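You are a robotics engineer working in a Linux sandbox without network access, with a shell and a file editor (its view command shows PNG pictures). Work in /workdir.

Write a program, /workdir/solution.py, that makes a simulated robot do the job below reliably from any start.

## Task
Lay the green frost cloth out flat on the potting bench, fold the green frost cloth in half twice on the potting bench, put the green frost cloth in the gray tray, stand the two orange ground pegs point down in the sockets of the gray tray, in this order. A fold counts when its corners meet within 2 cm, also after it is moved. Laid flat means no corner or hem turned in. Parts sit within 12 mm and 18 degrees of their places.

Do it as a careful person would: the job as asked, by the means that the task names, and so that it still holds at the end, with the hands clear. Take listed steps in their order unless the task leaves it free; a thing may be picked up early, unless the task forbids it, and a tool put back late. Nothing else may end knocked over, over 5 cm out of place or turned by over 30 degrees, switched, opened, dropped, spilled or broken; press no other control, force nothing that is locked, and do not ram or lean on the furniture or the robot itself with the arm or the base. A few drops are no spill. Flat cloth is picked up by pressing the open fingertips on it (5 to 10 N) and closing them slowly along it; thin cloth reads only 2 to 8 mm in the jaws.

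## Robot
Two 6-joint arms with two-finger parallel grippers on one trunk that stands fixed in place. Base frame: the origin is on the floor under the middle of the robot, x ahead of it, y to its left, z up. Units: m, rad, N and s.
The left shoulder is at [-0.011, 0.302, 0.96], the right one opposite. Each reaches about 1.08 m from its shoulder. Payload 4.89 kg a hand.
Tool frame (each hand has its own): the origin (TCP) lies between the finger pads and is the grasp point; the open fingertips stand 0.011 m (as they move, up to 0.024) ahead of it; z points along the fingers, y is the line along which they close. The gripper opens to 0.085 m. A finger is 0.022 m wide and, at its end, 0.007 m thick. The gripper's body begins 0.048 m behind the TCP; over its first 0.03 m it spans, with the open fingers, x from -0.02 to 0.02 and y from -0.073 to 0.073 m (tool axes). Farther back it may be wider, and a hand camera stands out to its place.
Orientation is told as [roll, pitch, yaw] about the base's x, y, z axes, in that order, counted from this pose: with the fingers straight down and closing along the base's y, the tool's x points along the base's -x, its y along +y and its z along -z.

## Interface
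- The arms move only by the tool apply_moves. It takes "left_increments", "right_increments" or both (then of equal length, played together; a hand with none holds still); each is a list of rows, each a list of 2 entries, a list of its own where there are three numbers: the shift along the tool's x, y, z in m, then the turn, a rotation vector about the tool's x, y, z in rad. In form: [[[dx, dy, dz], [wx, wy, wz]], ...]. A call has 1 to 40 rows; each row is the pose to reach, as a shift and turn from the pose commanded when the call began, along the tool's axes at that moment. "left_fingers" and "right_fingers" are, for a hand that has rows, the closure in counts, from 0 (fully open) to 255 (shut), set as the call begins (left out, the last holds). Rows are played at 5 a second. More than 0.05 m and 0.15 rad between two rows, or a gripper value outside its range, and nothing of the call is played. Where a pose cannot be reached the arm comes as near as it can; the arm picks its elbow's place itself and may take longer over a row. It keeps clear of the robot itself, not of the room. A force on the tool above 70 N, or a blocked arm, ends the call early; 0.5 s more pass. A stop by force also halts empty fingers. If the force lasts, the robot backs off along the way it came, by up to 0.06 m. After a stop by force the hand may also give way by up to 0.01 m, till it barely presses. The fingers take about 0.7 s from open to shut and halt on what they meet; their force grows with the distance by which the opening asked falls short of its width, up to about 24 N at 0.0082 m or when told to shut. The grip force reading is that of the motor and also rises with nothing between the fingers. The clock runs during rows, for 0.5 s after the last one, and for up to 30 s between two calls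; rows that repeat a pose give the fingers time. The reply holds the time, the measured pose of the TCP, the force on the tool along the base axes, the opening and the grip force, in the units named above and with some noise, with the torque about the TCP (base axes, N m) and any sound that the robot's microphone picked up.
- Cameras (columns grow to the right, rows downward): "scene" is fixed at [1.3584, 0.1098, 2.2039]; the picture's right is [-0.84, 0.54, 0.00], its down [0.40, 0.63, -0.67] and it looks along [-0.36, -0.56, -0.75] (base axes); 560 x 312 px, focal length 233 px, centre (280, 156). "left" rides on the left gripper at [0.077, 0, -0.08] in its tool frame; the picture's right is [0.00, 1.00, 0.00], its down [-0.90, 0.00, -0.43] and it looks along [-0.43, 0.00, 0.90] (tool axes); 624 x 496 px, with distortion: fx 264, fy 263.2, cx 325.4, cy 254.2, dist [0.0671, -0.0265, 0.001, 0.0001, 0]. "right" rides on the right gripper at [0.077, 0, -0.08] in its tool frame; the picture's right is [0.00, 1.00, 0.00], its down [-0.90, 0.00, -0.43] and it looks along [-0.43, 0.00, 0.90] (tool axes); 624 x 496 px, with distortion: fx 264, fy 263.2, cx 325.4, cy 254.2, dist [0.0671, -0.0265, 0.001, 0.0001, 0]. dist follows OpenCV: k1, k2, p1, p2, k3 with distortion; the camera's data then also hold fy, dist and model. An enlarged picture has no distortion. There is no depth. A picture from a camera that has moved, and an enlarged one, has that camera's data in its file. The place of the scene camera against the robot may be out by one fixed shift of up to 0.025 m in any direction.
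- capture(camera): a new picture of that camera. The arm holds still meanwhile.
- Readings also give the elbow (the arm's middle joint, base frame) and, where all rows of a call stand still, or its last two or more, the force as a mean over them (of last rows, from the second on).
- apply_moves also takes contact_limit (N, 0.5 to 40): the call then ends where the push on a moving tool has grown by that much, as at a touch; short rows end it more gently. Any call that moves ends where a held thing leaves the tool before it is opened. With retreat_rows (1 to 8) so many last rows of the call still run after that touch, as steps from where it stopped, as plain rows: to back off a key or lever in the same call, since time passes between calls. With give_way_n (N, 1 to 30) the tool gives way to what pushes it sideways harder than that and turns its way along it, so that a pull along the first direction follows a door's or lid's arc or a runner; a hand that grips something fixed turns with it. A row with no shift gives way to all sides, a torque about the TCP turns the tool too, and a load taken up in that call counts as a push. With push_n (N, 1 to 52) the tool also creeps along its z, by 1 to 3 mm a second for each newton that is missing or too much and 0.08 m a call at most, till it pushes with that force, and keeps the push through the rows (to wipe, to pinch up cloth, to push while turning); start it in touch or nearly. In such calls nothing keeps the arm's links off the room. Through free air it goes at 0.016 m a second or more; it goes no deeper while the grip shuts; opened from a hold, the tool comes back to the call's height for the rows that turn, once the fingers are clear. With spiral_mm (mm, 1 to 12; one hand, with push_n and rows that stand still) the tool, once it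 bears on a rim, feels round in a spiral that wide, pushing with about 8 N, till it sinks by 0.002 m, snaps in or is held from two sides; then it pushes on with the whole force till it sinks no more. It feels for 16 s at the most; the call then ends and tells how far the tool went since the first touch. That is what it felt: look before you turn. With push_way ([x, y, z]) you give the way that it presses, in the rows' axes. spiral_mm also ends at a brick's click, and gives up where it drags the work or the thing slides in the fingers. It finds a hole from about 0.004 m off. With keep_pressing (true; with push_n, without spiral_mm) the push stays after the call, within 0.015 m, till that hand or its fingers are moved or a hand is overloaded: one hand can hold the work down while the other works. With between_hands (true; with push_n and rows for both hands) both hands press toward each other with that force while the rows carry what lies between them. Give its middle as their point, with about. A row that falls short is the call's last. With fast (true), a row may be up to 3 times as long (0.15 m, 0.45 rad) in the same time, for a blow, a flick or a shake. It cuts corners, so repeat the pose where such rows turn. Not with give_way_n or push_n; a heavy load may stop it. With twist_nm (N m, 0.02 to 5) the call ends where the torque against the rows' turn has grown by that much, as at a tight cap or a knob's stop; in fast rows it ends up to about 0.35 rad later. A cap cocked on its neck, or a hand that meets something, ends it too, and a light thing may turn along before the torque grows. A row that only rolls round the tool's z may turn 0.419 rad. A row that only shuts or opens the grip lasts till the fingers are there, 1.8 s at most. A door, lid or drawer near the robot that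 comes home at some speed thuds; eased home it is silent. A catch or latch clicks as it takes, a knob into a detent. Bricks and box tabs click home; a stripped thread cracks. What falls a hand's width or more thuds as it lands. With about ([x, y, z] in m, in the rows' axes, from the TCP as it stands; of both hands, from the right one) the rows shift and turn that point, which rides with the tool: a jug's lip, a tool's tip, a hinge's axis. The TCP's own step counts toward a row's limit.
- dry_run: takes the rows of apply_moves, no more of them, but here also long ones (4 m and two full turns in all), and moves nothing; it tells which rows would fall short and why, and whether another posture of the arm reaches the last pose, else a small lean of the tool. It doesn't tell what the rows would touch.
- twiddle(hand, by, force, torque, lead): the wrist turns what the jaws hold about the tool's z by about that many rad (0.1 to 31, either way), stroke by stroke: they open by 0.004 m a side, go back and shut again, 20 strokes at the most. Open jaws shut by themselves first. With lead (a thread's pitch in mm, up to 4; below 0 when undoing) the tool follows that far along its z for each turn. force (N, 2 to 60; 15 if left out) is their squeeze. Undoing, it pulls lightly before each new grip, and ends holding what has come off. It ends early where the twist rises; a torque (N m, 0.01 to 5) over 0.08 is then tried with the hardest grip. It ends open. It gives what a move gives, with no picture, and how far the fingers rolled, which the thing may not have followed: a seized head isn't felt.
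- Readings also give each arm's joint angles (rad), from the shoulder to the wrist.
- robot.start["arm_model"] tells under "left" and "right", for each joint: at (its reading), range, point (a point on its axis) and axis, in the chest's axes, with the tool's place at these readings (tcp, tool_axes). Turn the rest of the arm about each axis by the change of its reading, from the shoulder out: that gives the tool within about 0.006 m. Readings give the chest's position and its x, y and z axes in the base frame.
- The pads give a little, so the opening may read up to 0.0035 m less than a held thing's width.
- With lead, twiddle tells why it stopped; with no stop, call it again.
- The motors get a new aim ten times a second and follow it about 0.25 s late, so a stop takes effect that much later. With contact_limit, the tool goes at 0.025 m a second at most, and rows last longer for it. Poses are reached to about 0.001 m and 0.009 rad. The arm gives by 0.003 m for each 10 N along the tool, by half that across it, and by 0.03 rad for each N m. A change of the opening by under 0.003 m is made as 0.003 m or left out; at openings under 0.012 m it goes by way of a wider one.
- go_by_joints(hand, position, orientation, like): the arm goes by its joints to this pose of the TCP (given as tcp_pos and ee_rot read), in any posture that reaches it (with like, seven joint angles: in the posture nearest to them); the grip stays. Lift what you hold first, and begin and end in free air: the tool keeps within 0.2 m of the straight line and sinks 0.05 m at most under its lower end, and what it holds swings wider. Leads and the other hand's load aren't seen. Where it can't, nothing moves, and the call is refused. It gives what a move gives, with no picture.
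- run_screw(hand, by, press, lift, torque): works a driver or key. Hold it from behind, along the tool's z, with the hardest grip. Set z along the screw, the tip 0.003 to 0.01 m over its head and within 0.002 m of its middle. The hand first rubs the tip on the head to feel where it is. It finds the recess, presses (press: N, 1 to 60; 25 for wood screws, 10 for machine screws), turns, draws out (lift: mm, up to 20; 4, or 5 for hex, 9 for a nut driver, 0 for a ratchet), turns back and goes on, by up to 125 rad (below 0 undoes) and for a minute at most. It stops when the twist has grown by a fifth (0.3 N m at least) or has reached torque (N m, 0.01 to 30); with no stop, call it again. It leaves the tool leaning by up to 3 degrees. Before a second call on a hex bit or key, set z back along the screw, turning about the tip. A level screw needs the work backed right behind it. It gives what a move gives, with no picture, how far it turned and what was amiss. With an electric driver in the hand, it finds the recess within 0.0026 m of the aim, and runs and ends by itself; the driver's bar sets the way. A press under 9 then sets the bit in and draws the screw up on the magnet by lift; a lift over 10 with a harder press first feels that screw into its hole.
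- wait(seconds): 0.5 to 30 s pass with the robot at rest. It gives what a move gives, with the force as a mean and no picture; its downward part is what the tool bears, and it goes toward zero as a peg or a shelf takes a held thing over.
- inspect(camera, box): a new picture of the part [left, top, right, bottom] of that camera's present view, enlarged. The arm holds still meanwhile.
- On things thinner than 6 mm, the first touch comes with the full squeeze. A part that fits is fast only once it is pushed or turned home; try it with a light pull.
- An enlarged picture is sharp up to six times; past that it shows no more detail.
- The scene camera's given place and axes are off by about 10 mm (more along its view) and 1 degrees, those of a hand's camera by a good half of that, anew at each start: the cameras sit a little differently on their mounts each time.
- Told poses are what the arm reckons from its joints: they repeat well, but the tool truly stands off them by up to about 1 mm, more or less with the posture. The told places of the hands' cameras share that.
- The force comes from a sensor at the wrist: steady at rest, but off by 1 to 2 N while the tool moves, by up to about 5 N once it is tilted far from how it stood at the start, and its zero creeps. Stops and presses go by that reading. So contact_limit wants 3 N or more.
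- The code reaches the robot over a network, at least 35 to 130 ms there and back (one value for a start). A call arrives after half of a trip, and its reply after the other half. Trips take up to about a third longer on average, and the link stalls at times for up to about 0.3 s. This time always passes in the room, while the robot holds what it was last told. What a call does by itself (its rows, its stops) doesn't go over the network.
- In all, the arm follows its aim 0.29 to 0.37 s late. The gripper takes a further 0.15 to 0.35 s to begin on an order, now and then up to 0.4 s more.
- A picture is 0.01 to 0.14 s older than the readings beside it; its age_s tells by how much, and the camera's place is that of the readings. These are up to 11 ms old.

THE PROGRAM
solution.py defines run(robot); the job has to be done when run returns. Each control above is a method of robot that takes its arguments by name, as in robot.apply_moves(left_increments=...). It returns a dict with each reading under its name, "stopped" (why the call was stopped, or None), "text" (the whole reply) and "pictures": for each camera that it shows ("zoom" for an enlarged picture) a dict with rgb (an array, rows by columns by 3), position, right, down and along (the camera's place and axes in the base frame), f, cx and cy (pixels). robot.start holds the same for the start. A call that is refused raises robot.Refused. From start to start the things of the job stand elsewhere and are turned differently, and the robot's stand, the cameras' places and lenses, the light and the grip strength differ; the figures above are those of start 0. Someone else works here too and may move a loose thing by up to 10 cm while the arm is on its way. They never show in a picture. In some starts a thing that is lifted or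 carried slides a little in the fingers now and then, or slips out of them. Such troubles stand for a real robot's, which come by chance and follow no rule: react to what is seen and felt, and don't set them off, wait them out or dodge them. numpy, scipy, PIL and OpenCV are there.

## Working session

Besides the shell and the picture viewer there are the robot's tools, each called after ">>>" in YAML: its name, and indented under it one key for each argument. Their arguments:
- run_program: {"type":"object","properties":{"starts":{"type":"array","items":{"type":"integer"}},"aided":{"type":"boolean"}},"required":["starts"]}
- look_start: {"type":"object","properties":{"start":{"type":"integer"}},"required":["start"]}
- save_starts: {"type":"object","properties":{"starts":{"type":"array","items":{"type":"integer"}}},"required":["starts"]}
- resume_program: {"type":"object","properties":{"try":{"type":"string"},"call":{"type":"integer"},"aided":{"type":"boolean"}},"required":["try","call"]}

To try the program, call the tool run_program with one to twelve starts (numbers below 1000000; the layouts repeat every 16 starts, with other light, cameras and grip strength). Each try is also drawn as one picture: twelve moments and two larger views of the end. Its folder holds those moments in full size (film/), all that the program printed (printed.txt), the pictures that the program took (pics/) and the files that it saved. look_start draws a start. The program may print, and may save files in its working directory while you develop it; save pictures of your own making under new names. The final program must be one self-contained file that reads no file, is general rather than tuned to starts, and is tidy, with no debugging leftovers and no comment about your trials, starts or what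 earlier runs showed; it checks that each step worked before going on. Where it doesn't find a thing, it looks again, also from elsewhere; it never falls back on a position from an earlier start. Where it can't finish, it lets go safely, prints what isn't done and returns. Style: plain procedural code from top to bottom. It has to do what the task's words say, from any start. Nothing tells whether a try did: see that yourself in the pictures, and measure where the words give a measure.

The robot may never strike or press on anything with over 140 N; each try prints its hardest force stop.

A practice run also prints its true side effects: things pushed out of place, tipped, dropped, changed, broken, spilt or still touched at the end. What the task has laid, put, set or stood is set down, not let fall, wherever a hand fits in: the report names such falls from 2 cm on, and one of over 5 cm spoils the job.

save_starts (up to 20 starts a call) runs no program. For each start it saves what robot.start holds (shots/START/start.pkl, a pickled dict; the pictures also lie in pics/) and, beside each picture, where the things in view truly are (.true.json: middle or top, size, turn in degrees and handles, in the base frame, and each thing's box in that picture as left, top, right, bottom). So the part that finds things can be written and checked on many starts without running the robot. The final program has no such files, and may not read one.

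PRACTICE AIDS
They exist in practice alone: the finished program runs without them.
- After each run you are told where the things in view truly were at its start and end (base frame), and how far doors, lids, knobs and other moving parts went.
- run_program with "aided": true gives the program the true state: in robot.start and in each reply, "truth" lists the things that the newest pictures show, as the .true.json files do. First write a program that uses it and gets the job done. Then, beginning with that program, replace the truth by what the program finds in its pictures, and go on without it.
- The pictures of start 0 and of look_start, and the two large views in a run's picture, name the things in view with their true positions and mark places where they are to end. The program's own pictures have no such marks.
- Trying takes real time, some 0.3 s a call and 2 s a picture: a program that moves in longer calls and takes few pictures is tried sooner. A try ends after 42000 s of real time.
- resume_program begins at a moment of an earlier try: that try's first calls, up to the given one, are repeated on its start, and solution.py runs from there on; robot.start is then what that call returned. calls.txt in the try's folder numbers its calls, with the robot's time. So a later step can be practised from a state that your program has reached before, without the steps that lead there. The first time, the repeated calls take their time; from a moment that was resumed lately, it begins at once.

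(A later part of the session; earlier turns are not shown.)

```bash
cd /workdir; cat dev/core.py
```

```text
from types import SimpleNamespace

import cv2
import numpy as np
from scipy.ndimage import gaussian_filter1d, maximum_filter1d
from scipy.optimize import least_squares
from scipy.spatial.distance import cdist
from scipy.spatial.transform import Rotation

HANDS = ("left", "right")
DOWN = np.diag([-1.0, 1.0, -1.0])
SHORT, LONG = 0.374, 0.453
EDGE, HEM, FAR, SIDE = -0.264, -0.056, 0.138, -0.195
RIGHTWARD, DRAG = np.array([0.0, -1.0]), np.array([0.914, -0.407])
PLUMB = np.pi / 2
TIP, SWIFT = 0.024, 0.1
SLANT, DEEP = 0.9, 0.032
BOTTLE = np.array([(0.056, -0.78, height) for height in (0.05, 0.1, 0.15, 0.2)])
RIM = 0.063
SOCKET = (-0.157, 0.06)
FINGERS_ROW = 318
APART = {"left": 0.25, "right": 0.55}
S = SimpleNamespace(slant=0.0)


class Unfinished(Exception):
    """A step could not be done."""


# ---------------------------------------------------------------- geometry

def unit(v):
    return np.asarray(v, float) / np.linalg.norm(v)


def heading(v):
    return np.arctan2(v[1], v[0])


def along(angle):
    return np.array([np.cos(angle), np.sin(angle)])


def wrap(angle):
    return (angle + np.pi) % (2 * np.pi) - np.pi


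def cross(a, b):
    return a[..., 0] * b[..., 1] - a[..., 1] * b[..., 0]


def to_bench(point):
    return S.axes.T @ (np.asarray(point) - S.origin)


def set_frame(origin, yaw):
    """Work in the frame with this origin and yaw from now on."""
    S.origin, S.axes = np.array(origin, float), Rotation.from_euler("z", yaw).as_matrix()
    S.shoulder = {h: to_bench(np.add(S.robot.start["chest position"], S.robot.start["arm_model"][h]["point"][0]))
                  for h in HANDS}
    S.aim, S.told = {}, {}
    for hand in HANDS:
        take_bearings(hand, 0.0)


def take_bearings(hand, yaw_near):
    """Make the pose that a hand has the one that it is meant to have."""
    place, axes = S.told[hand] = tool(hand)
    roll, pitch, yaw = Rotation.from_matrix(axes @ DOWN).as_euler("xyz")
    S.aim[hand] = np.array([*place, yaw_near + wrap(yaw - yaw_near), -pitch, roll])


def tool(hand):
    axes = Rotation.from_euler("xyz", S.now[hand + "_ee_rot"]).as_matrix() @ DOWN
    return to_bench(S.now[hand + "_tcp_pos"]), S.axes.T @ axes


def attitude(yaw=0.0, tilt=0.0, roll=0.0):
    return Rotation.from_euler("xyz", [roll, -tilt, yaw]).as_matrix() @ DOWN


def leaning(yaw, tilt, roll, swing):
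    """An attitude's angles after the wrist has swung toward a level direction by as much as that is long."""
    axes = Rotation.from_rotvec([-swing[1], swing[0], 0]).as_matrix() @ attitude(yaw, tilt, roll)
    roll, pitch, turned = Rotation.from_matrix(axes @ DOWN).as_euler("xyz")
    return yaw + wrap(turned - yaw), -pitch, roll


def arm_span(hand, place, axes):
    """How far upper arm and forearm must stretch for a tool pose, and the arm's bearing."""
    wrist = place - 0.242 * axes[:, 2] - S.shoulder[hand]
    offset = -0.134 if hand == "left" else 0.134
    bearing = heading(wrist) - np.arcsin(np.clip(offset / np.hypot(*wrist[:2]), -1, 1))
    side = np.array([*along(bearing + np.pi / 2), 0])
    return np.linalg.norm(wrist - offset * side - 0.1 * unit(np.cross(axes[:, 2], side))), bearing


def bearing_to(hand, spot):
    return arm_span(hand, np.array([*spot[:2], 0.0]), DOWN)[1]


def skeleton(hand, place, axes):
    """Points along the middle of an arm's links for a tool pose."""
    span, bearing = arm_span(hand, place, axes)
    side = np.array([*along(bearing + np.pi / 2), 0])
    base, offset, centre = S.shoulder[hand], (-0.134 if hand == "left" else 0.134) * side, place - 0.242 * axes[:, 2]
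    wrist = centre - 0.1 * unit(np.cross(axes[:, 2], side))
    way, run = unit(wrist - offset - base), min(0.425, (span ** 2 + 0.425 ** 2 - 0.392 ** 2) / (2 * span))
    elbow = base + run * way + np.sqrt(0.425 ** 2 - run ** 2) * np.cross(way, side)
    joints = [base, base + offset, elbow + offset, elbow, wrist - offset, wrist, centre, place + axes @ [0.03, 0, -0.07]]
    return np.concatenate([np.linspace(a, b, 10) for a, b in zip(joints, joints[1:])])


def strain(hand, place, axes):
    """By how much a tool pose is too far out, too near the arm's base or too near the bottle, and where to lean."""
    links, (span, bearing) = skeleton(hand, place, axes), arm_span(hand, place, axes)
    outward = np.array([*along(bearing), (place - links[0])[2]])
    cramped = max(0.18 - cdist(links[60:], links[:20]).min(), 0.2 - np.hypot(*(links[60] - links[0])[:2]), 0.161 - span)
    return max((span - 0.805, outward), (cramped, (links[0] - place) * [1, 1, 0]),
               (0.105 - cdist(links[30:], BOTTLE).min(), np.array([0, -1, 0])), key=lambda pair: pair[0])


def reaching(hand, pose, most=1.6):
    """The tool's place and axes for a pose, leaning about the fingertips as far as the arm demands."""
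    axes, options = attitude(*pose[3:]), []
    tips = pose[:3] + TIP * axes[:, 2]
    for _ in np.arange(0, most, 0.03):
        place = tips - TIP * axes[:, 2]
        excess, way = strain(hand, place, axes)
        options.append((excess, place, axes))
        if excess < 0:
            break
        axes = Rotation.from_rotvec(0.03 * unit(np.cross(axes[:, 2], way))).as_matrix() @ axes
    return min(options, key=lambda option: option[0])[1:]


def clearance(poses):
    """The least distance between the two arms' links, with the hands at these poses or else where they are."""
    return cdist(*(skeleton(h, *reaching(h, np.array(poses.get(h, S.aim[h]), float))) for h in HANDS)).min()


def within_reach(hand, pose):
    """Whether a hand can take a pose just as it is given."""
    return strain(hand, np.array(pose[:3]), attitude(*pose[3:]))[0] < 0 and abs(pose[3] - bearing_to(hand, pose)) < 2.8


def farthest(hand, y, z, lean):
    """How far over the bench a hand gets along a line, leaning by no more than so much."""
    for x in np.arange(0.2, EDGE, -0.01):
        if strain(hand, *reaching(hand, np.array([x, y, z + TIP, 0, 0, 0]), lean))[0] < 0:
            break
    return x


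# ------------------------------------------------------------------ motion

def act(name, **args):
    reply = getattr(S.robot, name)(**args)
    if "left_tcp_pos" in reply:
        S.now = reply
    return reply


def between(hand, start, end, share):
    """A pose part of the way from one to another, passing wide of the arm's base."""
    pose, base = start + share * (end - start), S.shoulder[hand][:2]
    radius = max(np.linalg.norm(pose[:2] - base), min(0.3, *(np.linalg.norm(p[:2] - base) for p in (start, end))))
    return np.array([*(base + radius * unit(pose[:2] - base)), *pose[2:]])


def move(step=0.045, fingers=None, settle=0, pressed=False, options=None, returning=False, **ways):
    """Lead hands through poses (x, y, z, yaw, tilt, roll); what is None or left out stays. True if undisturbed."""
    pace, origin = max(1.0, step / 0.045), {h: [tuple(S.aim[h])] for h in ways}
    rows = {h: [S.told[h] if pressed else tool(h)] for h in ways}
    for leg in zip(*ways.values()):
        ends = {h: np.array([old if new is None else new for old, new in zip(S.aim[h], [*pose] + [None] * 6)])
                for h, pose in zip(ways, leg)}
        count = max(max(np.linalg.norm((ends[h] - S.aim[h])[:3]) / step,
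                        np.linalg.norm((ends[h] - S.aim[h])[3:]) / (0.13 * pace)) for h in ways)
        for share in [*np.linspace(0, 1, int(count) + 2)[1:], 1.0][:None if pace > 1 and count > 0.1 else -1]:
            poses = {h: reaching(h, between(h, S.aim[h], ends[h], share)) for h in ways}
            gaps = {h: (place - rows[h][-1][0], Rotation.from_matrix(rows[h][-1][1].T @ axes).as_rotvec())
                    for h, (place, axes) in poses.items()}
            parts = 1 + int(max(max(np.linalg.norm(shift) / 0.048, np.linalg.norm(turn) / 0.14)
                                for shift, turn in gaps.values()) / pace)
            for hand, (shift, turn) in gaps.items():
                for _ in range(parts):
                    place, axes = rows[hand][-1]
                    rows[hand].append((place + shift / parts, axes @ Rotation.from_rotvec(turn / parts).as_matrix()))
        S.aim.update(ends)
    rows = {h: way + way[-1:] * settle for h, way in rows.items()}
    for first in range(0, len(next(iter(rows.values()))) - 1, 39):
        args = dict(options or {}, fast=True) if pace > 1 else dict(options or {})
        for hand, way in rows.items():
            place, axes = way[first]
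            args[hand + "_increments"] = [[(axes.T @ (p - place)).tolist(),
                                           Rotation.from_matrix(axes.T @ a).as_rotvec().tolist()]
                                          for p, a in way[first + 1:first + 40]]
            S.told[hand] = way[:first + 40][-1]
            if fingers is not None:
                args[hand + "_fingers"] = fingers
        reply = act("apply_moves", **args)
        if reply["stopped"] or max(np.linalg.norm(tool(h)[0] - S.told[h][0]) for h in ways) > 0.012:
            for hand in ways:
                take_bearings(hand, S.aim[hand][3])
            if "other arm" in reply["text"] and not returning:
                move(returning=True, **origin)
            return False
    return True


def can_go(hand, *poses):
    """Whether the robot says that a hand gets through these poses just as they are given."""
    place, axes = tool(hand)
    rows = [[(axes.T @ (pose[:3] - place)).tolist(), Rotation.from_matrix(axes.T @ attitude(*pose[3:])).as_rotvec().tolist()]
            for pose in np.array(poses)]
    return "short" not in S.robot.dry_run(**{hand + "_increments": rows})["text"]


def other(hand):
    return HANDS[hand == "left"]


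def parked(hand):
    """A pose for an idle hand, out of the other's way."""
    x, y = S.shoulder[hand][:2]
    spot = (max(x + 0.15, -0.45), min(y + 0.42, 0.67)) if hand == "left" else (max(x + 0.32, -0.25), -0.8)
    return (*spot, 0.36, 0.0, 0.0, 0.0)


def lift(hand, height):
    """The waypoint straight above a hand that is at least so high."""
    return None, None, max(S.aim[hand][2], height)


def park(hand):
    if np.linalg.norm(S.aim[hand] - parked(hand)) > 0.01:
        move(**{hand: [lift(hand, 0.2), parked(hand)]}, step=SWIFT, fingers=0)


def grip(hands, fingers, rows=2, **options):
    args = {}
    for hand in hands:
        args[hand + "_increments"] = [[[0, 0, 0], [0, 0, 0]]] * rows
        args[hand + "_fingers"] = fingers
    act("apply_moves", **args, **options)


def counts(opening):
    return int(round(255 * (1 - opening / 0.0853)))


# ------------------------------------------------------------------ seeing

def camera(picture, fix):
    """Place and axes of the camera in the working frame, with its mount's error taken out."""
    axes = S.axes.T @ np.array([picture["right"], picture["down"], picture["along"]]).T
    return to_bench(picture["position"]) + axes @ fix[:3], axes @ Rotation.from_rotvec(fix[3:]).as_matrix()


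def project(picture, fix, points):
    place, axes = camera(picture, fix)
    seen = (points - place) @ axes
    x, y = (np.clip(seen[..., i] / np.maximum(seen[..., 2], 1e-3), -1.5, 1.5) for i in (0, 1))
    k1, k2, p1, p2, k3 = picture.get("dist", np.zeros(5))
    r = x * x + y * y
    radial = 1 + k1 * r + k2 * r ** 2 + k3 * r ** 3
    x, y = x * radial + 2 * p1 * x * y + p2 * (r + 2 * x * x), y * radial + p1 * (r + 2 * y * y) + 2 * p2 * x * y
    return np.stack([picture["cx"] + picture["f"] * x, picture["cy"] + picture.get("fy", picture["f"]) * y], -1)


def top_view(picture, fix, middle, half, height, cell):
    """The picture drawn onto a level square (columns along x, rows along y), and which cells it shows."""
    ticks = np.arange(-half, half, cell)
    x, y = np.meshgrid(middle[0] + ticks, middle[1] + ticks)
    pixels = project(picture, fix, np.dstack([x, y, np.full_like(x, height)])).astype(np.float32)
    rgb = cv2.remap(np.ascontiguousarray(picture["rgb"]), pixels, None, cv2.INTER_CUBIC)
    shown = (pixels > 1).all(-1) & (pixels < np.array(picture["rgb"].shape[1::-1]) - 2).all(-1)
    return SimpleNamespace(rgb=rgb, shown=shown, pixels=pixels, corner=np.array(middle[:2]) - half, cell=cell, x=x, y=y)


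def logs_of(view):
    return np.log(cv2.GaussianBlur(view.rgb.astype(np.float32), (0, 0), 1.0) + 6).transpose(2, 0, 1)


def green_of(view):
    """Cells that are greener than the bench round them, in light or shade."""
    red, green, blue = logs_of(view)
    tint = green - (red + blue) / 2
    ground = np.median(np.append(tint[view.shown & (tint < 0.12)], 0.02))
    mask = ((tint > ground + 0.075) & (green > red - 0.05) & view.shown).astype(np.uint8)
    return cv2.morphologyEx(cv2.medianBlur(mask, 3), cv2.MORPH_CLOSE, np.ones((3, 3)))


def outline_of(view, mask):
    """The largest patch's border, counterclockwise, a point every millimetre; None without one."""
    borders = cv2.findContours(mask, cv2.RETR_EXTERNAL, cv2.CHAIN_APPROX_NONE)[0]
    border = max(borders, key=cv2.contourArea, default=None)
    if border is None or cv2.contourArea(border) * view.cell ** 2 < 0.0004:
        return None
    line = gaussian_filter1d(border[:, 0] * view.cell + view.corner, 1.0, axis=0, mode="wrap")
    line = line if cross(line, np.roll(line, -1, 0)).sum() > 0 else line[::-1]
    length = np.concatenate([[0], np.cumsum(np.linalg.norm(np.diff(line, axis=0), axis=1))])
    return np.stack([np.interp(np.arange(0, length[-1], 0.001), length, line[:, i]) for i in (0, 1)], 1)


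def straight_run(line):
    """How many millimetres of a line run straight from its start."""
    for length in range(10, min(len(line) // 2, 600), 5):
        if np.abs(cross(line[:length] - line[0], unit(line[length] - line[0]))).max() > 0.0012 + 0.000025 * length:
            break
    return length


def corners_of(line):
    """The outline's points that may be corners of the cloth, with their inward direction and a merit."""
    back, ahead = line - np.roll(line, 16, 0), np.roll(line, -16, 0) - line
    turn = np.arctan2(cross(back, ahead), (back * ahead).sum(1))
    found = []
    for index in np.flatnonzero((turn > 0.9) & (turn == maximum_filter1d(turn, 25, mode="wrap"))):
        onward = np.roll(line, -index, 0)
        sides = onward[4:], onward[::-1][3:]
        a, b = (unit(side[12:20].mean(0) - side[:8].mean(0)) for side in sides)
        angle = np.arctan2(cross(a, b), a @ b)
        if not 0.3 < angle < 2.4:
            continue
        tip = sides[0][:20].mean(0) + a * cross(sides[1][:20].mean(0) - sides[0][:20].mean(0), b) / cross(a, b)
        blunt = np.linalg.norm(line - tip, axis=1).min() * np.tan(angle / 2)
        runs = [straight_run(side) / 1000 for side in sides]
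        merit = -abs(angle - 1.55) / 0.25 - max(0, blunt - 0.0012) / 0.001 + np.log(min(*runs, 0.08) / 0.02)
        found.append(SimpleNamespace(place=tip if blunt < 0.003 and angle > 1.1 else line[index], inward=unit(a + b),
                                     index=index, angle=angle, blunt=blunt, runs=runs, merit=merit))
    return found


def orange_of(view):
< truncated lines 337-370 >
...p.arange(16) * np.pi / 8).T) / 16 * view.shown
    rings = cv2.GaussianBlur(rings.astype(np.float32), (0, 0), 0.0007 / view.cell)
    peaks = (rings == cv2.dilate(rings, np.ones((15, 15)))) & (rings > 0.35)
    return sorted(zip(grid[peaks], rings[peaks]), key=lambda ring: -ring[1])[:25]


def tray_in(view):
    """The tray's middle, yaw and sockets in a view drawn at the height of its rim; None if it does not show."""
    at, rings, best = shade_of(view), rings_in(view), (0.9, None)
    for left, left_merit in rings:
        for right, right_merit in rings:
            if abs(np.linalg.norm(left - right) - 2 * SOCKET[1]) < 0.006:
                across = unit(left - right)
                ahead = np.array([across[1], -across[0]])
                middle = (left + right) / 2 - SOCKET[0] * ahead
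                walls = middle + np.array([np.outer(np.linspace(-0.13, 0.0, 30), ahead) + side * 0.122 * across
                                           for side in (1, -1)])
                rim = np.tanh(np.ptp([at(walls + shift * across) for shift in np.linspace(-0.004, 0.004, 7)], axis=0) / 0.3)
                merit = min(left_merit, right_merit) + rim.mean(1).min()
                if merit > best[0]:
                    best = merit, SimpleNamespace(middle=middle, yaw=heading(ahead), sockets=[left, right], merit=merit)
    return best[1]


def landmarks(picture):
    """Distinct spots on the bench in a picture: their rays in the camera's axes, looks and bearings."""
    place, axes = camera(picture, np.zeros(6))
    view = top_view(picture, np.zeros(6), place, 1.3 * place[2], 0.0, place[2] / 300)
    usable = (cv2.erode(view.shown.astype(np.uint8), np.ones((9, 9))) > 0) & (view.pixels[..., 1] < FINGERS_ROW)
    usable &= (view.x > EDGE) & (view.x < 0.2) & (view.y > -0.75)
    keys, looks = cv2.SIFT_create(2000, contrastThreshold=0.006).detectAndCompute(
        cv2.cvtColor(view.rgb, cv2.COLOR_RGB2GRAY), usable.astype(np.uint8))
    spots = np.array([[*((np.array(k.pt) - 0.25) * view.cell + view.corner), 0] for k in keys]).reshape(-1, 3)
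    return SimpleNamespace(spots=spots, rays=(spots - place) @ axes, looks=looks, angles=np.radians([k.angle for k in keys]))


def mount_error(pictures):
    """The camera's shift and turn on its mount that make the pictures agree, and how many spots bear it out."""
    marks, pairs = [landmarks(p) for p in pictures], []
    for i, a in enumerate(marks):
        for j, b in enumerate(marks[:i]):
            if min(len(a.spots), len(b.spots)) > 1:
                same = np.array([(m.queryIdx, m.trainIdx) for m, n in cv2.BFMatcher().knnMatch(a.looks, b.looks, k=2)
                                 if m.distance < 0.8 * n.distance], int).reshape(-1, 2).T
                same = same[:, (np.linalg.norm(a.spots[same[0]] - b.spots[same[1]], axis=1) < 0.04)
                            & (np.cos(a.angles[same[0]] - b.angles[same[1]]) > 0.9)]
                pairs.append(((i, a.rays[same[0]]), (j, b.rays[same[1]])))

    def misses(fix):
        cameras, gaps = [camera(p, fix) for p in pictures], [0.05 * fix]
        for pair in pairs:
            ends = []
            for index, rays in pair:
                place, rays = cameras[index][0], rays @ cameras[index][1].T
                ends.append(place[:2] - rays[:, :2] * place[2] / rays[:, 2:])
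            gaps.append((ends[0] - ends[1]).ravel())
        return np.concatenate(gaps)

    fix = np.zeros(6)
    for scale in (0.01, 0.003, 0.001, 0.0005):
        fix = least_squares(misses, fix, loss="cauchy", f_scale=scale, x_scale=0.01).x
    return fix, (np.abs(misses(fix)[6:]).reshape(-1, 2).max(1) < 0.001).sum()


def snap(hand):
    return act("capture", camera=hand)["pictures"][hand]


def lens_now(hand):
    """The data of a hand's camera as it stands."""
    place, axes = tool(hand)
    return dict(S.lens[hand], position=S.origin + S.axes @ (place + axes @ S.mount[hand][0]),
                **dict(zip(("right", "down", "along"), (S.axes @ axes @ S.mount[hand][1]).T)))


def enlarged(hand, middle, half, height, lowest):
    """A sharp picture of a level square, from where the hand stands."""
    lens = lens_now(hand)
    pixels = project(lens, S.fix[hand], np.array([[middle[0] + a, middle[1] + b, height]
                                                  for a in (-half, 0, half) for b in (-half, 0, half)]))
    low, high = np.maximum(pixels.min(0), 0), np.minimum(pixels.max(0), [lens["rgb"].shape[1], lowest])
    return act("inspect", camera=hand, box=[int(v) for v in (*low, *high)])["pictures"]["zoom"]


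def zoom(hand, middle, half, height=0.002, cell=0.001, lowest=FINGERS_ROW):
    return top_view(enlarged(hand, middle, half, height, lowest), S.fix[hand], middle, half, height, cell)


def eye_pose(hand, eye, *angles):
    """The pose that puts the hand's camera at a place."""
    return (*(np.array(eye) - attitude(*angles) @ S.mount[hand][0]), *angles, *[0] * (3 - len(angles)))


# ------------------------------------------------------------------ survey

def wake(robot):
    S.robot, S.now = robot, robot.start
    set_frame((0, 0, 0.8), 0.0)
    S.lens = {h: robot.start["pictures"][h] for h in HANDS}
    S.fix = {h: np.zeros(6) for h in HANDS}
    S.mount = {}
    for hand in HANDS:
        (place, axes), (eye, eye_axes) = tool(hand), camera(S.lens[hand], S.fix[hand])
        S.mount[hand] = axes.T @ (eye - place), axes.T @ eye_axes


def find_kit():
    """Take the bench's frame roughly from the two pegs, seen from high above."""
    for ahead, aside, yaw in ((0.5, 0.0, 0.0), (0.6, 0.15, 0.3), (0.42, -0.15, -0.3), (0.65, -0.1, 0.0)):
        move(left=[(ahead, aside + 0.25, 0.47, yaw)], right=[(ahead, aside - 0.3, 0.47, yaw)], fingers=0, settle=1)
        for hand in HANDS:
            pegs = pegs_in(top_view(snap(hand), S.fix[hand], (0.6, 0.0), 0.8, 0.022, 0.002))
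            for a in pegs:
                for b in pegs:
                    gap = b.place - a.place
                    if 0.1 < np.linalg.norm(gap) < 0.18 and a.way @ b.way < -0.9 and cross(a.place, gap) > 0:
                        yaw = heading(gap) - np.pi / 2
                        set_frame((*((a.place + b.place) / 2 + 0.227 * along(yaw)), S.origin[2]), yaw)
                        return
    raise Unfinished("the pegs and the tray were not found")


def survey():
    """Measure the bench's height, the cameras' mounts and the tray, whose middle becomes the frame's origin."""
    find_kit()
    move(left=[(-0.21, 0.2, 0.3, 0.0), (None, None, 0.055)], right=[(-0.05, -0.45, 0.4, 0.0), ()], fingers=255)
    if move(left=[(None, None, -0.02)], step=0.01, options={"contact_limit": 4}):
        raise Unfinished("the bench was not felt")
    S.origin[2] += tool("left")[0][2] - TIP
    S.aim["left"][2] = TIP
    move(left=[(None, None, 0.25)])
    eyes = {"left": (-0.2, 0.06, 0.32), "right": (-0.1, -0.45, 0.32)}
    pictures = {h: [] for h in HANDS}
    for angles in ((1.0, -0.2, 0.0), (0.0, -0.2, 0.4), (0.0, -0.2, -0.4), (-0.9, -0.2, 0.0), (0.0, 0.1, 0.0)):
        move(**{h: [eye_pose(h, eyes[h], *angles)] for h in HANDS}, fingers=0, settle=2)
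        for hand in HANDS:
            pictures[hand].append(snap(hand))
    for hand in HANDS:
        S.fix[hand], support = mount_error(pictures[hand])
        note('fix', hand, (S.fix[hand] * 1000).round(1), support)
    tray = find_tray()
    set_frame(S.origin + S.axes @ [*tray.middle, 0], heading(S.axes[:, 0]) + tray.yaw)


def feel_edge():
    """Where the bench's front face is, by a touch with the side of the shut fingertips."""
    park("right")
    move(left=[lift("left", 0.15), (EDGE - 0.035, SIDE - 0.04, 0.1, 0.0, 0.0, 0.0), (None, None, TIP - 0.012)], fingers=255)
    if move(left=[(EDGE + 0.02,)], step=0.004, options={"contact_limit": 4}):
        raise Unfinished("the bench's edge was not felt")
    brink = tips_of("left")[0] + 0.011
    note('brink', round(brink, 4), S.now['left_force'])
    move(left=[(brink - 0.02,), lift("left", 0.15)])
    return brink


def find_tray():
    for x, y, z, yaw in ((-0.2, 0.0, 0.32, 0.0), (-0.17, 0.06, 0.36, 0.4), (-0.25, -0.05, 0.42, -0.3)):
        move(left=[eye_pose("left", (x, y, z), yaw, 0.0)], fingers=0, settle=1)
        tray = tray_in(zoom("left", (-0.1, 0.0), 0.2, RIM, 0.0007))
        if tray:
            return tray
    raise Unfinished("the tray was not found")


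# ------------------------------------------------------------------- cloth

def overview():
    """The cloth's outline, seen by the right hand from above the free part of the bench."""
    for y, height, half in ((-0.45, 0.52, 0.36), (-0.35, 0.6, 0.5), (-0.55, 0.58, 0.5)):
        for x in np.arange(max(-0.12, S.shoulder["right"][0] + 0.45), -0.5, -0.02):
            pose = eye_pose("right", (x, y, height), 0.0, np.arctan2(np.array([-0.3, 0.22]) - x, height).mean() - 0.18)
            if within_reach("right", pose):
                break
        move(right=[lift("right", 0.15), pose], step=SWIFT, fingers=0, settle=1)
        view = zoom("right", (-0.04, y - 0.02), half)
        line = outline_of(view, green_of(view) * ((view.x < -0.01) | (view.y > -0.725)) * (view.x < 0.25))
        shown('over', view, line)
        if line is not None:
            return line
    raise Unfinished("the cloth was not found")


def roomy(spot, yaw, tilt, level):
    """Whether the hand's camera stays clear of the bench, the kit and the things beyond the free part."""
    x, y, z = np.array([*spot, level]) + attitude(yaw, tilt) @ [0.1, 0, -0.104]
    return z > (0.1 if y > -0.16 else 0.06) and not (x > -0.04 and y < -0.7) and not (x > 0.15 and y > -0.25)


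def pinch_attitude(hand, spots, closing, yaw_near=None, level=0.0):
    """Yaw and tilt, with level fingertips, that reach some spots and close as nearly as may be along a direction."""
    bearing, options = bearing_to(hand, spots[0]), []
    for half_turn in (0, np.pi):
        for skew in np.arange(-8, 9) / 10:
            yaw = bearing + wrap(heading(closing) - np.pi / 2 + half_turn + skew - bearing)
            for tilt in np.arange(-8, 4) / 10:
                cost = 2 * abs(skew) + abs(tilt) + 0.15 * abs(yaw - (bearing if yaw_near is None else yaw_near))
                options.append((cost, yaw, tilt))
    for _, yaw, tilt in sorted(options):
        if (roomy(spots[0], yaw, tilt, level)
                and all(within_reach(hand, tips_at(spot, z, yaw, tilt)) for spot in spots for z in (0.0, 0.03))
                and all(clearance({hand: tips_at(spots[0], z, yaw, tilt)}) > 0.175 for z in (0.0, 0.1))):
            return yaw, tilt
    return None


def tips_at(spot, height, yaw, tilt, roll=0.0):
    """The pose that has the shut fingertips at a height over a spot."""
    return (*(np.array([*spot, height]) - TIP * attitude(yaw, tilt, roll)[:, 2]), yaw, tilt, roll)


def tips_of(hand):
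    place, axes = tool(hand)
    return place + TIP * axes[:, 2]


def holds(hand):
    return 0.0008 < S.now[hand + "_opening"] < 0.02


def rise(hand, heights, **options):
    """Go straight up by these heights, counted from the commanded pose."""
    up = tool(hand)[1][2]
    act("apply_moves", **{hand + "_increments": [[(up * h).tolist(), [0, 0, 0]] for h in heights]}, **options)
    S.aim[hand][:3] = tool(hand)[0]


def ahead_at(opening):
    """How far the fingertips stand ahead of the TCP."""
    return TIP - 0.057 + np.sqrt(0.057 ** 2 - (opening / 2 - 0.0063) ** 2)


def standing(spot, height, opening, yaw, tilt, roll):
    """The pose that has the point between the fingertips over a spot and their lowest edge at a height."""
    axes = attitude(yaw, tilt, roll)
    drop = 0.011 * abs(axes[2, 0]) + (opening / 2 + 0.007) * abs(axes[2, 1])
    return (*(np.array([*spot, height + drop]) - ahead_at(opening) * axes[:, 2]), yaw, tilt, roll)


def astride(hold, opening, height, step):
    """The pose with the inner finger on the cloth at the hold's depth and the outer one lower by a step."""
    roll = hold.side * np.clip(step / (opening + 0.007), -0.16, 0.16)
    return standing(hold.place + (hold.depth - opening / 2) * hold.inward, height, opening, hold.yaw, hold.tilt, roll)


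def wrench(hand):
    return np.array([S.now[hand + "_force"], S.now[hand + "_ft_torque"]]) @ S.axes


def finger_loads(hand, hold, zero):
    """What the inner fingertip bears, and what the outer one."""
    opening, (force, torque) = S.now[hand + "_opening"], wrench(hand) - zero
    torque = torque - np.cross(ahead_at(opening) * tool(hand)[1][:, 2], force)
    surplus = torque @ np.cross([*hold.inward, 0], [0, 0, 1]) / (opening / 2 + 0.0035)
    return (force[2] + surplus) / 2, (force[2] - surplus) / 2


def hold_at(hand, place, inward, layers, depth, yaw_near=None):
    """How a hand may gather so many layers at a place on the cloth's edge; None if it cannot."""
    stance = pinch_attitude(hand, [place + share * depth * inward for share in (0.45, 1.0)], inward, yaw_near)
    return stance and SimpleNamespace(place=np.array(place[:2]), inward=inward, layers=layers, depth=depth, yaw=stance[0],
                                      tilt=stance[1], side=np.sign(along(stance[0] + np.pi / 2) @ inward))


def gather(hand, hold):
    """Press both fingertips evenly astride the cloth's edge and sweep it up against the inner one; tells the opening."""
    wide, step, height = hold.depth + 0.008, 0.0008 * hold.layers, -0.005; D.f = []
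    move(**{hand: [lift(hand, 0.1), astride(hold, wide, 0.08, step), astride(hold, wide, 0.02, step)]}, fingers=counts(wide), settle=3)
    zero = wrench(hand)
    move(**{hand: [astride(hold, wide, height, step)]}, step=0.012, settle=3)
    for opening in (wide, *np.arange(wide, 0.014, -0.008), 0.0):
        inner, outer = finger_loads(hand, hold, zero); D.f.append('%.0f/%.0f' % (inner, outer))
        step += np.clip((inner - outer) / 12000, -0.0008, 0.0008) * (S.now[hand + "_opening"] > 0.03)
        height += np.clip(inner + outer - 9, -5, 5) * 0.0003
        move(**{hand: [astride(hold, opening, height, step)]}, fingers=counts(opening), pressed=True, settle=3)
    move(**{hand: [astride(hold, 0.0, 0.012, step)]}, step=0.012, settle=1)
    note('   gather', hand, hold.depth, ' '.join(D.f), S.now[hand + "_opening"], inhand(hand))
    return S.now[hand + "_opening"]


def pinch(hand, hold, roll=0.07):
    """Press the open fingertips on the cloth, close them along it and lift a little; tells the opening."""
    spot, stance = hold.place + hold.depth * hold.inward, (hold.yaw, hold.tilt, roll * hold.side)
    move(**{hand: [lift(hand, 0.1), tips_at(spot, 0.08, *stance), tips_at(spot, 0.015, *stance)]},
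         fingers=counts(min(2 * hold.depth + 0.01, 0.062) if roll else 0.045), settle=1)
    move(**{hand: [tips_at(spot, -0.015, *stance)]}, step=0.01, options={"contact_limit": 4})
    rise(hand, [-0.002])
    rise(hand, [0, 0.008, 0.016], **{hand + "_fingers": 255})
    note('   pinch', hand, hold.depth, S.now[hand + "_opening"], near(hand))
    return S.now[hand + "_opening"]
```

```bash
cd /workdir; sed -n 335,372p dev/core.py; cat dev/fold.py dev/main.py dev/dbg.py
```

```text
def orange_of(view):
    red, green, blue = logs_of(view)
    return np.minimum(red - blue, 3 * (red - green)) * view.shown


def pegs_in(view):
    """The orange pegs lying in a view: the middle of each and the way its point shows."""
    orange, found = orange_of(view), []
    for level in (0.6, 0.52, 0.7, 0.45, 0.85, 0.39, 0.33, 0.27, 1.0, 0.22):
        labels = cv2.connectedComponents((orange > level).astype(np.uint8))[1]
        for label in np.flatnonzero(np.abs(np.bincount(labels.ravel()) * view.cell ** 2 - 0.0018) < 0.0009):
            cells = np.stack([view.x[labels == label], view.y[labels == label]], 1)
            middle = cells.mean(0)
            way = np.linalg.svd(cells - middle, full_matrices=False)[2][0]
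            run, side = (cells - middle) @ way, cross(way, cells - middle)
            place = middle + way * (run.max() + run.min()) / 2
            if (0.088 < np.ptp(run) < 0.115 and 0.02 < np.ptp(side) < 0.042
                    and all(np.linalg.norm(place - peg.place) > 0.02 for peg in found)):
                found.append(SimpleNamespace(place=place, way=way * np.sign(run.max() + run.min())))
    return found


def shade_of(view):
    """A function that gives the view's brightness, on a logarithmic scale, at places."""
    shade = np.log(cv2.cvtColor(view.rgb, cv2.COLOR_RGB2GRAY).astype(np.float32) + 10)
    shade = cv2.GaussianBlur(shade, (0, 0), 0.0006 / view.cell)
    return lambda points: cv2.remap(shade, ((points - view.corner) / view.cell).astype(np.float32), None,
                                    cv2.INTER_LINEAR, borderMode=cv2.BORDER_REPLICATE)


def rings_in(view):
    """Places that look like a socket's mouth in a view drawn at its height, with their merits, the best first."""
    at, grid = shade_of(view), np.dstack([view.x, view.y])
    rings = sum(np.tanh((at(grid + 0.012 * way) - at(grid + 0.0085 * way)) / 0.2)
                for way in along(np.arange(16) * np.pi / 8).T) / 16 * view.shown
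    rings = cv2.GaussianBlur(rings.astype(np.float32), (0, 0), 0.0007 / view.cell)
    peaks = (rings == cv2.dilate(rings, np.ones((15, 15)))) & (rings > 0.35)


# ----------------------------------------------------------------- folding

def lead(left, across, span, way, **options):
    """Lead the held hem along a way that is counted from a place for its left end."""
    return move(**by_hem(left, across, span, way), **options)


def held_hem():
    """The left fingertips' place, and the direction and length of the line from there to the right ones."""
    left, right = (tips_of(h)[:2] for h in HANDS)
    return left, unit(right - left), np.linalg.norm(right - left)


def laid_corner(spot, outward):
    """The corner of the cloth that lies about a spot, seen by the hand that has the better view of it."""
    found = []
    for hand in HANDS:
        lens = lens_now(hand)
        column, row = project(lens, S.fix[hand], np.array([*spot, 0.0]))
        if 30 < column < 594 and 30 < row < (460 if abs(column - lens["cx"]) > 110 else FINGERS_ROW - 15):
            view = zoom(hand, spot, 0.05, cell=0.0005, lowest=496)
            line = outline_of(view, green_of(view))
            eye = camera(lens, S.fix[hand])[0]
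            shown('low', view)
            if line is not None:
                found.append((np.linalg.norm(eye[:2] - spot) / eye[2], line[np.argmax(line @ outward)]))
                note('   by', hand, round(column), round(row), eye.round(3), found[-1][1].round(4))
    return min(found, key=lambda pair: pair[0])[1] if found else spot


def scooping(spot, height, opening, inward, turn):
    """The pose of the slanting hand that has the end of its lower finger over a spot, at a height."""
    angles = leaning(heading(inward) + turn, 0.0, 0.0, -SLANT * inward)
    axes = attitude(*angles)
    return (*(np.array([*spot, height]) - ahead_at(opening) * axes[:, 2] + opening / 2 * np.sign(axes[2, 1]) * axes[:, 1]), *angles)


def scoop(hand, corner):
    """Take all layers of a corner that overhangs the bench's edge by their faces, with one finger from below."""
    corner = closer_look(hand, corner, 0.0, 0.0)
    if not corner or corner.place[0] > S.brink - 0.016:
        return False
    spot = corner.place + min(DEEP, (S.brink - 0.011 - corner.place[0]) / corner.inward[0]) * corner.inward
    S.depth = np.linalg.norm(spot - corner.place)
    for skew in (0.0, 0.15, -0.15, 0.3, -0.3, 0.45):
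        way = along(heading(corner.inward) + skew)
        stages = [scooping(spot - back * way, height, 0.085, way, np.pi / 2)
                  for back, height in ((0.05, 0.06), (0.05, -0.002), (0.0, -0.04), (0.0, 0.002))]
        if all(within_reach(hand, pose) for pose in stages):
            break
    note('   scoop', hand, corner.place.round(3), round(heading(corner.inward), 2), spot.round(3), skew); pairs('   before')
    move(**{hand: stages[:2]}, fingers=0)
    move(**{hand: stages[2:3]}, step=0.012, options={"contact_limit": 5})
    move(**{hand: stages[3:]}, step=0.012, options={"contact_limit": 5})
    for opening in (0.06, 0.035, 0.015, 0.0):
        move(**{hand: [scooping(spot, 0.004, opening, way, np.pi / 2)]}, fingers=counts(opening), settle=1)
    move(**{hand: [(None, None, S.aim[hand][2] + 0.015)]}, settle=1)
    note('   scooped', S.now[hand + '_opening'], inhand(hand))
    return holds(hand)


def release(inward, *hands):
    """Open the slanting hands a little and draw them out from under the corners."""
    move(**{h: [(None, None, S.aim[h][2] + 0.008)] for h in hands}, fingers=counts(0.03), settle=2)
    move(**{h: [(*(S.aim[h][:2] - 0.045 * way),), (None, None, S.aim[h][2] + 0.1)] for h, way in zip(hands, inward)}, step=0.02)


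def fold(span, length, width, corner, skew, reach):
    """Draw the hanging cloth over the bench's edge till its left corner is at a place, and lay the held hem on the other."""
    across, half, inset = along(skew - np.pi / 2), length / 2, (width - span) / 2
    ahead, start = along(skew), np.array([S.brink - 0.035, corner[1] - inset])
    lead(start, RIGHTWARD, span, [(0.0, length + 0.02, PLUMB)], settle=5)
    lead(start, RIGHTWARD, span, [(0.0, length - 0.06, PLUMB)])
    run = 0.09 + 0.35 * length
    for _ in range(4):
        lead(corner + inset * across, across, span, [(run, length - 0.174, 1.6)], step=0.02, settle=1)
        lag = (corner - laid_corner(corner + width * across, across - ahead)) @ ahead
        note('pull %.3f lag %.3f' % (run, lag)); pairs('   at')
        if lag < 0.003:
            break
        run += min(lag, 0.015)
    left = laid_corner(corner, -ahead - across)
    lead(left + inset * across, across, span,
         [(half + 0.008, half - 0.037, 1.5), (0.8 * half, 0.775 * half, 1.15), (0.115, 0.12, 0.85)], step=0.025, settle=1)
    if not both_hold():
        return False
    left, right = laid_corner(left, -ahead - across), laid_corner(left + width * across, across - ahead)
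    note('low', left.round(4), right.round(4)); pairs('look')
    left[0] -= 0.35 * max(S.brink - left[0], 0.0)
    across = unit(right - left)
    lead(left + (reach - 0.01) * across, across, span, [(reach + 0.055, 0.055, 0.5), (reach + 0.03, 0.022, 0.2), (reach, 0.014, 0.2)], step=0.02, settle=1)
    note('tips', *[tips_of(h).round(3) for h in HANDS], inhand('left')); scene2('rel', [*left, 0.0], 0.12)
    release([unit(ahead + across), unit(ahead - across)], *HANDS)
    S.slant = 0.0
    park("left")
    return True


def first_fold(line):
    """Hang the flat cloth by its near hem and fold that onto the other."""
    hem = near_hem(line)
    span = hem and take_hem(hem) and hang(0.0, LONG - 0.016)
    return span and fold(span, SHORT, LONG, np.array([S.brink - 0.023, SIDE - 0.01]), 0.1, 0.016)


def second_fold(line):
    """Hang the strip by its left end, turn it and fold that end onto the other."""
    loose, closed = four_corners(line)[:2]
    park("right")
    if not scoop("left", loose):
        return False
    for depth in (0.021, 0.021, 0.026):
        hold = hold_at("right", closed.place, closed.inward, 1, depth, -0.8)
        seen = hold and closer_look("right", closed, hold.yaw, hold.tilt)
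        if seen and pinch("right", hold_at("right", seen.place, closed.inward, 1, depth, -0.8), 0.1) > 0.0014:
            break
    S.turn, S.slant = {h: 0.0 for h in HANDS}, SLANT
    left, across, span = held_hem()
    lead(left + [0.03, 0.0], along(-0.6), span, [(0.0, 0.15, 2.2)], step=0.04)
    left, top = np.array([-0.2, SIDE - 0.05]), [(0.0, LONG + 0.03, PLUMB)]
    lead(left, RIGHTWARD, span, top)
    lead(left, RIGHTWARD, SHORT / 2 - 0.02, top, step=0.0008, options={"contact_limit": 3})
    span = held_hem()[2] - 0.003
    note('span %.3f' % span, [(S.now[h + '_opening'], inhand(h)) for h in HANDS]); scene('hang', 0.25, 0.42)
    return both_hold() and fold(span, LONG, SHORT / 2, np.array([S.brink + 0.03, SIDE - 0.03]), 0.0, (S.depth + 0.002) / np.sqrt(2))


def left_behind(hand, corner):
    """Lift a gathered corner back a little; True if cloth still lies where it was."""
    move(**{hand: [(*(S.aim[hand][:3] + [*(0.02 * corner.inward), 0.04]),)]}, settle=1)
    view = zoom(hand, corner.place + 0.012 * corner.inward, 0.02, cell=0.0005)
    shown('behind', view); note('   behind', green_of(view).mean().round(2), inhand(hand))
    return green_of(view).mean() > 0.05


def into_tray(line):
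    """Take the packet by its four corners, hang it over the tray and lay it in."""
    corner, _, opposite, _ = four_corners(line)
    size, inward = np.linalg.norm(opposite.tip - corner.tip), unit(opposite.tip - corner.tip)
    park("right")
    tray = find_tray()
    way = along(tray.yaw - np.arctan2(SHORT / 2, LONG / 2))
    far, drop = tray.middle + size / 2 * way, size - 0.018
    hand = min(HANDS, key=lambda h: cdist([corner.tip, far], [S.shoulder[h][:2]]).max())
    park(other(hand))
    hold = hold_at(hand, corner.tip, inward, 4, 0.05)
    gather(hand, hold)
    left_behind(hand, hold)
    start = S.aim[hand][3]
    yaw = start + wrap(heading(way) - heading(inward))
    move(**{hand: [tips_at(corner.tip + run * inward, height, start, 0.0) for run, height in ((0.14, 0.2), (0.13, 0.37))]
            + [tips_at(far + 0.025 * way, 0.37, yaw, 0.0)]}, step=0.035, settle=4)
    spread_of('hung'); scene2('hung', [*far, 0.2], 0.25)
    slope = (-0.025, drop + 0.01), (0.02, drop - 0.01), (0.08, drop - 0.045), (0.17, drop - 0.13), (size - 0.08, 0.08), (size - 0.06, 0.035)
    move(**{hand: [tips_at(far - run * way, height, yaw, 0.0) for run, height in slope]}, step=0.02, settle=1)
    let_go(hand, opening=0.05)
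    look(hand, tray.middle - [0.06, 0], 0.2, 'tray', 0.37, 0.02); spread_of('tray')
    return True


def oblique(hand, p, sy, tag, z=0.005, h=0.2):
    move(**{hand: [lift(hand, 0.14), eye_pose(hand, (p[0] - 0.04, p[1] + sy * 0.12, h), 0.0, -0.1)]}, step=SWIFT, fingers=0, settle=1)
    v = zoom(hand, p[:2], 0.06, z, cell=0.0004); keep(tag, v.rgb.transpose(1, 0, 2)[::-1, ::-1].copy())
    pickle.dump(dict(rgb=v.rgb, shown=v.shown, corner=v.corner, cell=v.cell, K=ks() if D.truth else None, eye=(p[0] - 0.04, p[1] + sy * 0.12, h)), open('%02d_%s.pkl' % (D.k, tag), 'wb'))


def boxed(tag, line):
    c = four_corners(line); b = np.array([k.tip for k in c])
    note(tag, 'box', str((b * 1000).round().astype(int).tolist()).replace(' ', ''), 'sides', (np.linalg.norm(b - np.roll(b, -1, 0), axis=1) * 1000).round(), 'gaps', [round(k.gap * 1000) for k in c], 'dent %.0f' % (dent_of(line) * 1000), 'area %.3f' % (area_of(line) / SHORT / LONG))
    return b


def run(robot):
    boot(robot); D.t0 = S.now['time']; D.cap = 450; S.brink = feel_edge()
    try:
        for _ in range(2):
            line = lay_flat()
            boxed('FLAT', line)
            if not first_fold(line):
                continue
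            line = overview(); pairs('F1')
            box = boxed('F1', line)
            if abs(np.linalg.norm(box[0] - box[3]) - LONG) > 0.05:
                continue
            if not second_fold(line): break
            line = overview(); spread_of('F2'); box = boxed('F2', line)
            look('right', line.mean(0), 0.16, 'p2', 0.33)
            into_tray(line)
            break
    except Unfinished as e:
        note('UNFINISHED', e)


# ---- development hooks
import os, re, time, pickle
T0 = time.time(); D = SimpleNamespace(k=0, truth=None)
N = int((re.findall(r'start(\d+)', os.getcwd()) or ['7'])[-1])
np.set_printoptions(suppress=True, linewidth=200)
def note(*a):
    with open('log.txt', 'a') as f: print('%5.0f' % S.now['time'], *a, file=f)
_act = act
def act(name, **args):
    r = _act(name, **args)
    for x in r.get('truth') or []:
        if x['name'] == 'green frost cloth': D.truth = x
    if r.get('stopped') and 'as much as was asked' not in r['stopped']: note('  STOP', r['stopped'][:110])
    D.text = r.get('text', '')
    return r
_move = move
def move(*a, **k):
    ok = _move(*a, **k)
    if not ok and not S.now['stopped']: note('  SHORT', {h: (tool(h)[0].round(2), np.array(k[h][-1])) for h in HANDS if h in k}, [l for l in D.text.split('\n') if 'row' in l or 'reach' in l][:2])
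    return ok
def ks():
    return np.array([to_bench(p) for p in D.truth['own_corners']])
def truth(tag=''):
    if D.truth: note(tag, 'open', D.truth['lies_open'], str((ks()*1000).round().astype(int).tolist()).replace(' ', ''))
def keep(tag, rgb):
    D.k += 1; cv2.imwrite('%02d_%s.jpg' % (D.k, tag), rgb[..., ::-1], [cv2.IMWRITE_JPEG_QUALITY, 90])
def shown(tag, view, line=None, marks=()):
    im = view.rgb.copy(); c = lambda p: tuple(((np.array(p[:2])-view.corner)/view.cell).round().astype(int))
    if D.truth:
        for i, q in enumerate(ks()): cv2.circle(im, c(q), 7, (255, 255, 0), 2)
    for q in marks: cv2.drawMarker(im, c(q), (255, 0, 0), cv2.MARKER_CROSS, 16, 2)
    if tag.startswith('over'): im = im[40:-40, 20:-110]; truth(tag)
    keep(tag, im.transpose(1, 0, 2)[::-1, ::-1].copy())
def scene(tag, z=0.15, half=0.42):
    c = S.robot.start['pictures'].get('scene') or S.robot.capture(camera='scene')['pictures']['scene']
    d = S.origin + S.axes @ [-0.08, -0.42, z] - c['position']; Dz = d @ c['along']
    u = c['cx'] + c['f']*(d @ c['right'])/Dz; v = c['cy'] + c['f']*(d @ c['down'])/Dz; s = c['f']*half/Dz
    keep(tag, act('inspect', camera='scene', box=[int(max(0, u-1.1*s)), int(max(0, v-s)), int(min(560, u+1.1*s)), int(min(312, v+s))])['pictures']['zoom']['rgb']); truth(tag)
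def boot(robot, fresh=False):
    """survey once per start number, cached for resumed runs"""
    f = '/workdir/dev/cal/%d.pkl' % N
    if os.path.exists(f) and not fresh:
        c = pickle.load(open(f, 'rb')); S.robot = robot; S.now = robot.start if 'left_tcp_pos' in robot.start else robot.wait(seconds=0.5)
        S.lens, S.fix, S.mount = c['lens'], c['fix'], c['mount']; set_frame(c['origin'], c['yaw'])
    else:
        if 'left' not in robot.start.get('pictures', {}):
            robot.start['pictures'] = {h: robot.capture(camera=h)['pictures'][h] for h in HANDS + ('scene',)}
        wake(robot); survey(); cache()
def cache():
    note('frame', S.origin.round(4), np.degrees(heading(S.axes[:, 0])).round(2))
    os.makedirs('/workdir/dev/cal', exist_ok=True)
    pickle.dump(dict(lens=S.lens, fix=S.fix, mount=S.mount, origin=S.origin, yaw=heading(S.axes[:, 0])), open('/workdir/dev/cal/%d.pkl' % N, 'wb'))
def exp():
    n = int(open('/workdir/dev/exp.txt').read()); open('/workdir/dev/exp.txt', 'w').write(str(n+1)); return n
def tips(hand, i=None):
    act('inspect', camera=hand, box=[255, 265, 395, 376])
    K = ks() - tool(hand)[0]; near = np.argsort(np.linalg.norm(K, axis=1))[:2]
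    note(hand, 'open', S.now[hand+'_opening'], {int(i): (K[i]*1000).round().astype(int).tolist() for i in near if np.linalg.norm(K[i]) < 0.08})
def scene2(tag, p, half):
    c = S.scenecam = getattr(S, 'scenecam', None) or S.robot.start['pictures'].get('scene') or S.robot.capture(camera='scene')['pictures']['scene']
    d = S.origin + S.axes @ p - c['position']; Dz = d @ c['along']
    u = c['cx'] + c['f']*(d @ c['right'])/Dz; v = c['cy'] + c['f']*(d @ c['down'])/Dz; s = c['f']*half/Dz
    keep(tag, act('inspect', camera='scene', box=[int(max(0, u-s)), int(max(0, v-s)), int(min(560, u+s)), int(min(312, v+s))])['pictures']['zoom']['rgb']); truth(tag)
def near(hand):
    if not D.truth: return ''
    K = np.linalg.norm(ks() - tool(hand)[0], axis=1); return 'k%d %.0f' % (K.argmin(), K.min()*1000)
def pairs(tag):
    if not D.truth: return
    K = ks(); note(tag, 'K', str((K*1000).round().astype(int).tolist()).replace(' ', ''), 'd', (np.linalg.norm(K-np.roll(K, -1, 0), axis=1)*1000).round())
def look(hand, p, half=0.06, tag='z', h=0.17, z=0.002):
    move(**{hand: [lift(hand, 0.12), eye_pose(hand, (p[0], p[1], h), 0.0, -0.2)]}, fingers=0, settle=1)
    v = zoom(hand, p[:2], half, z, cell=half / 150); shown(tag, v); return v
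def spread_of(tag):
    if not D.truth: return
    K = ks(); note(tag, 'K', str((K*1000).round().astype(int).tolist()).replace(' ', ''), 'max3 %.0f max2 %.0f' % (cdist(K, K).max()*1000, cdist(K[:, :2], K[:, :2]).max()*1000))
def inhand(hand):
    if not D.truth: return ''
    p, a = tool(hand); K = (ks() - tips_of(hand)) @ a * 1000
    return ' '.join('k%d(%.0f,%.0f,%.0f)' % (i, *k) for i, k in enumerate(K) if np.linalg.norm(k) < 70)
```

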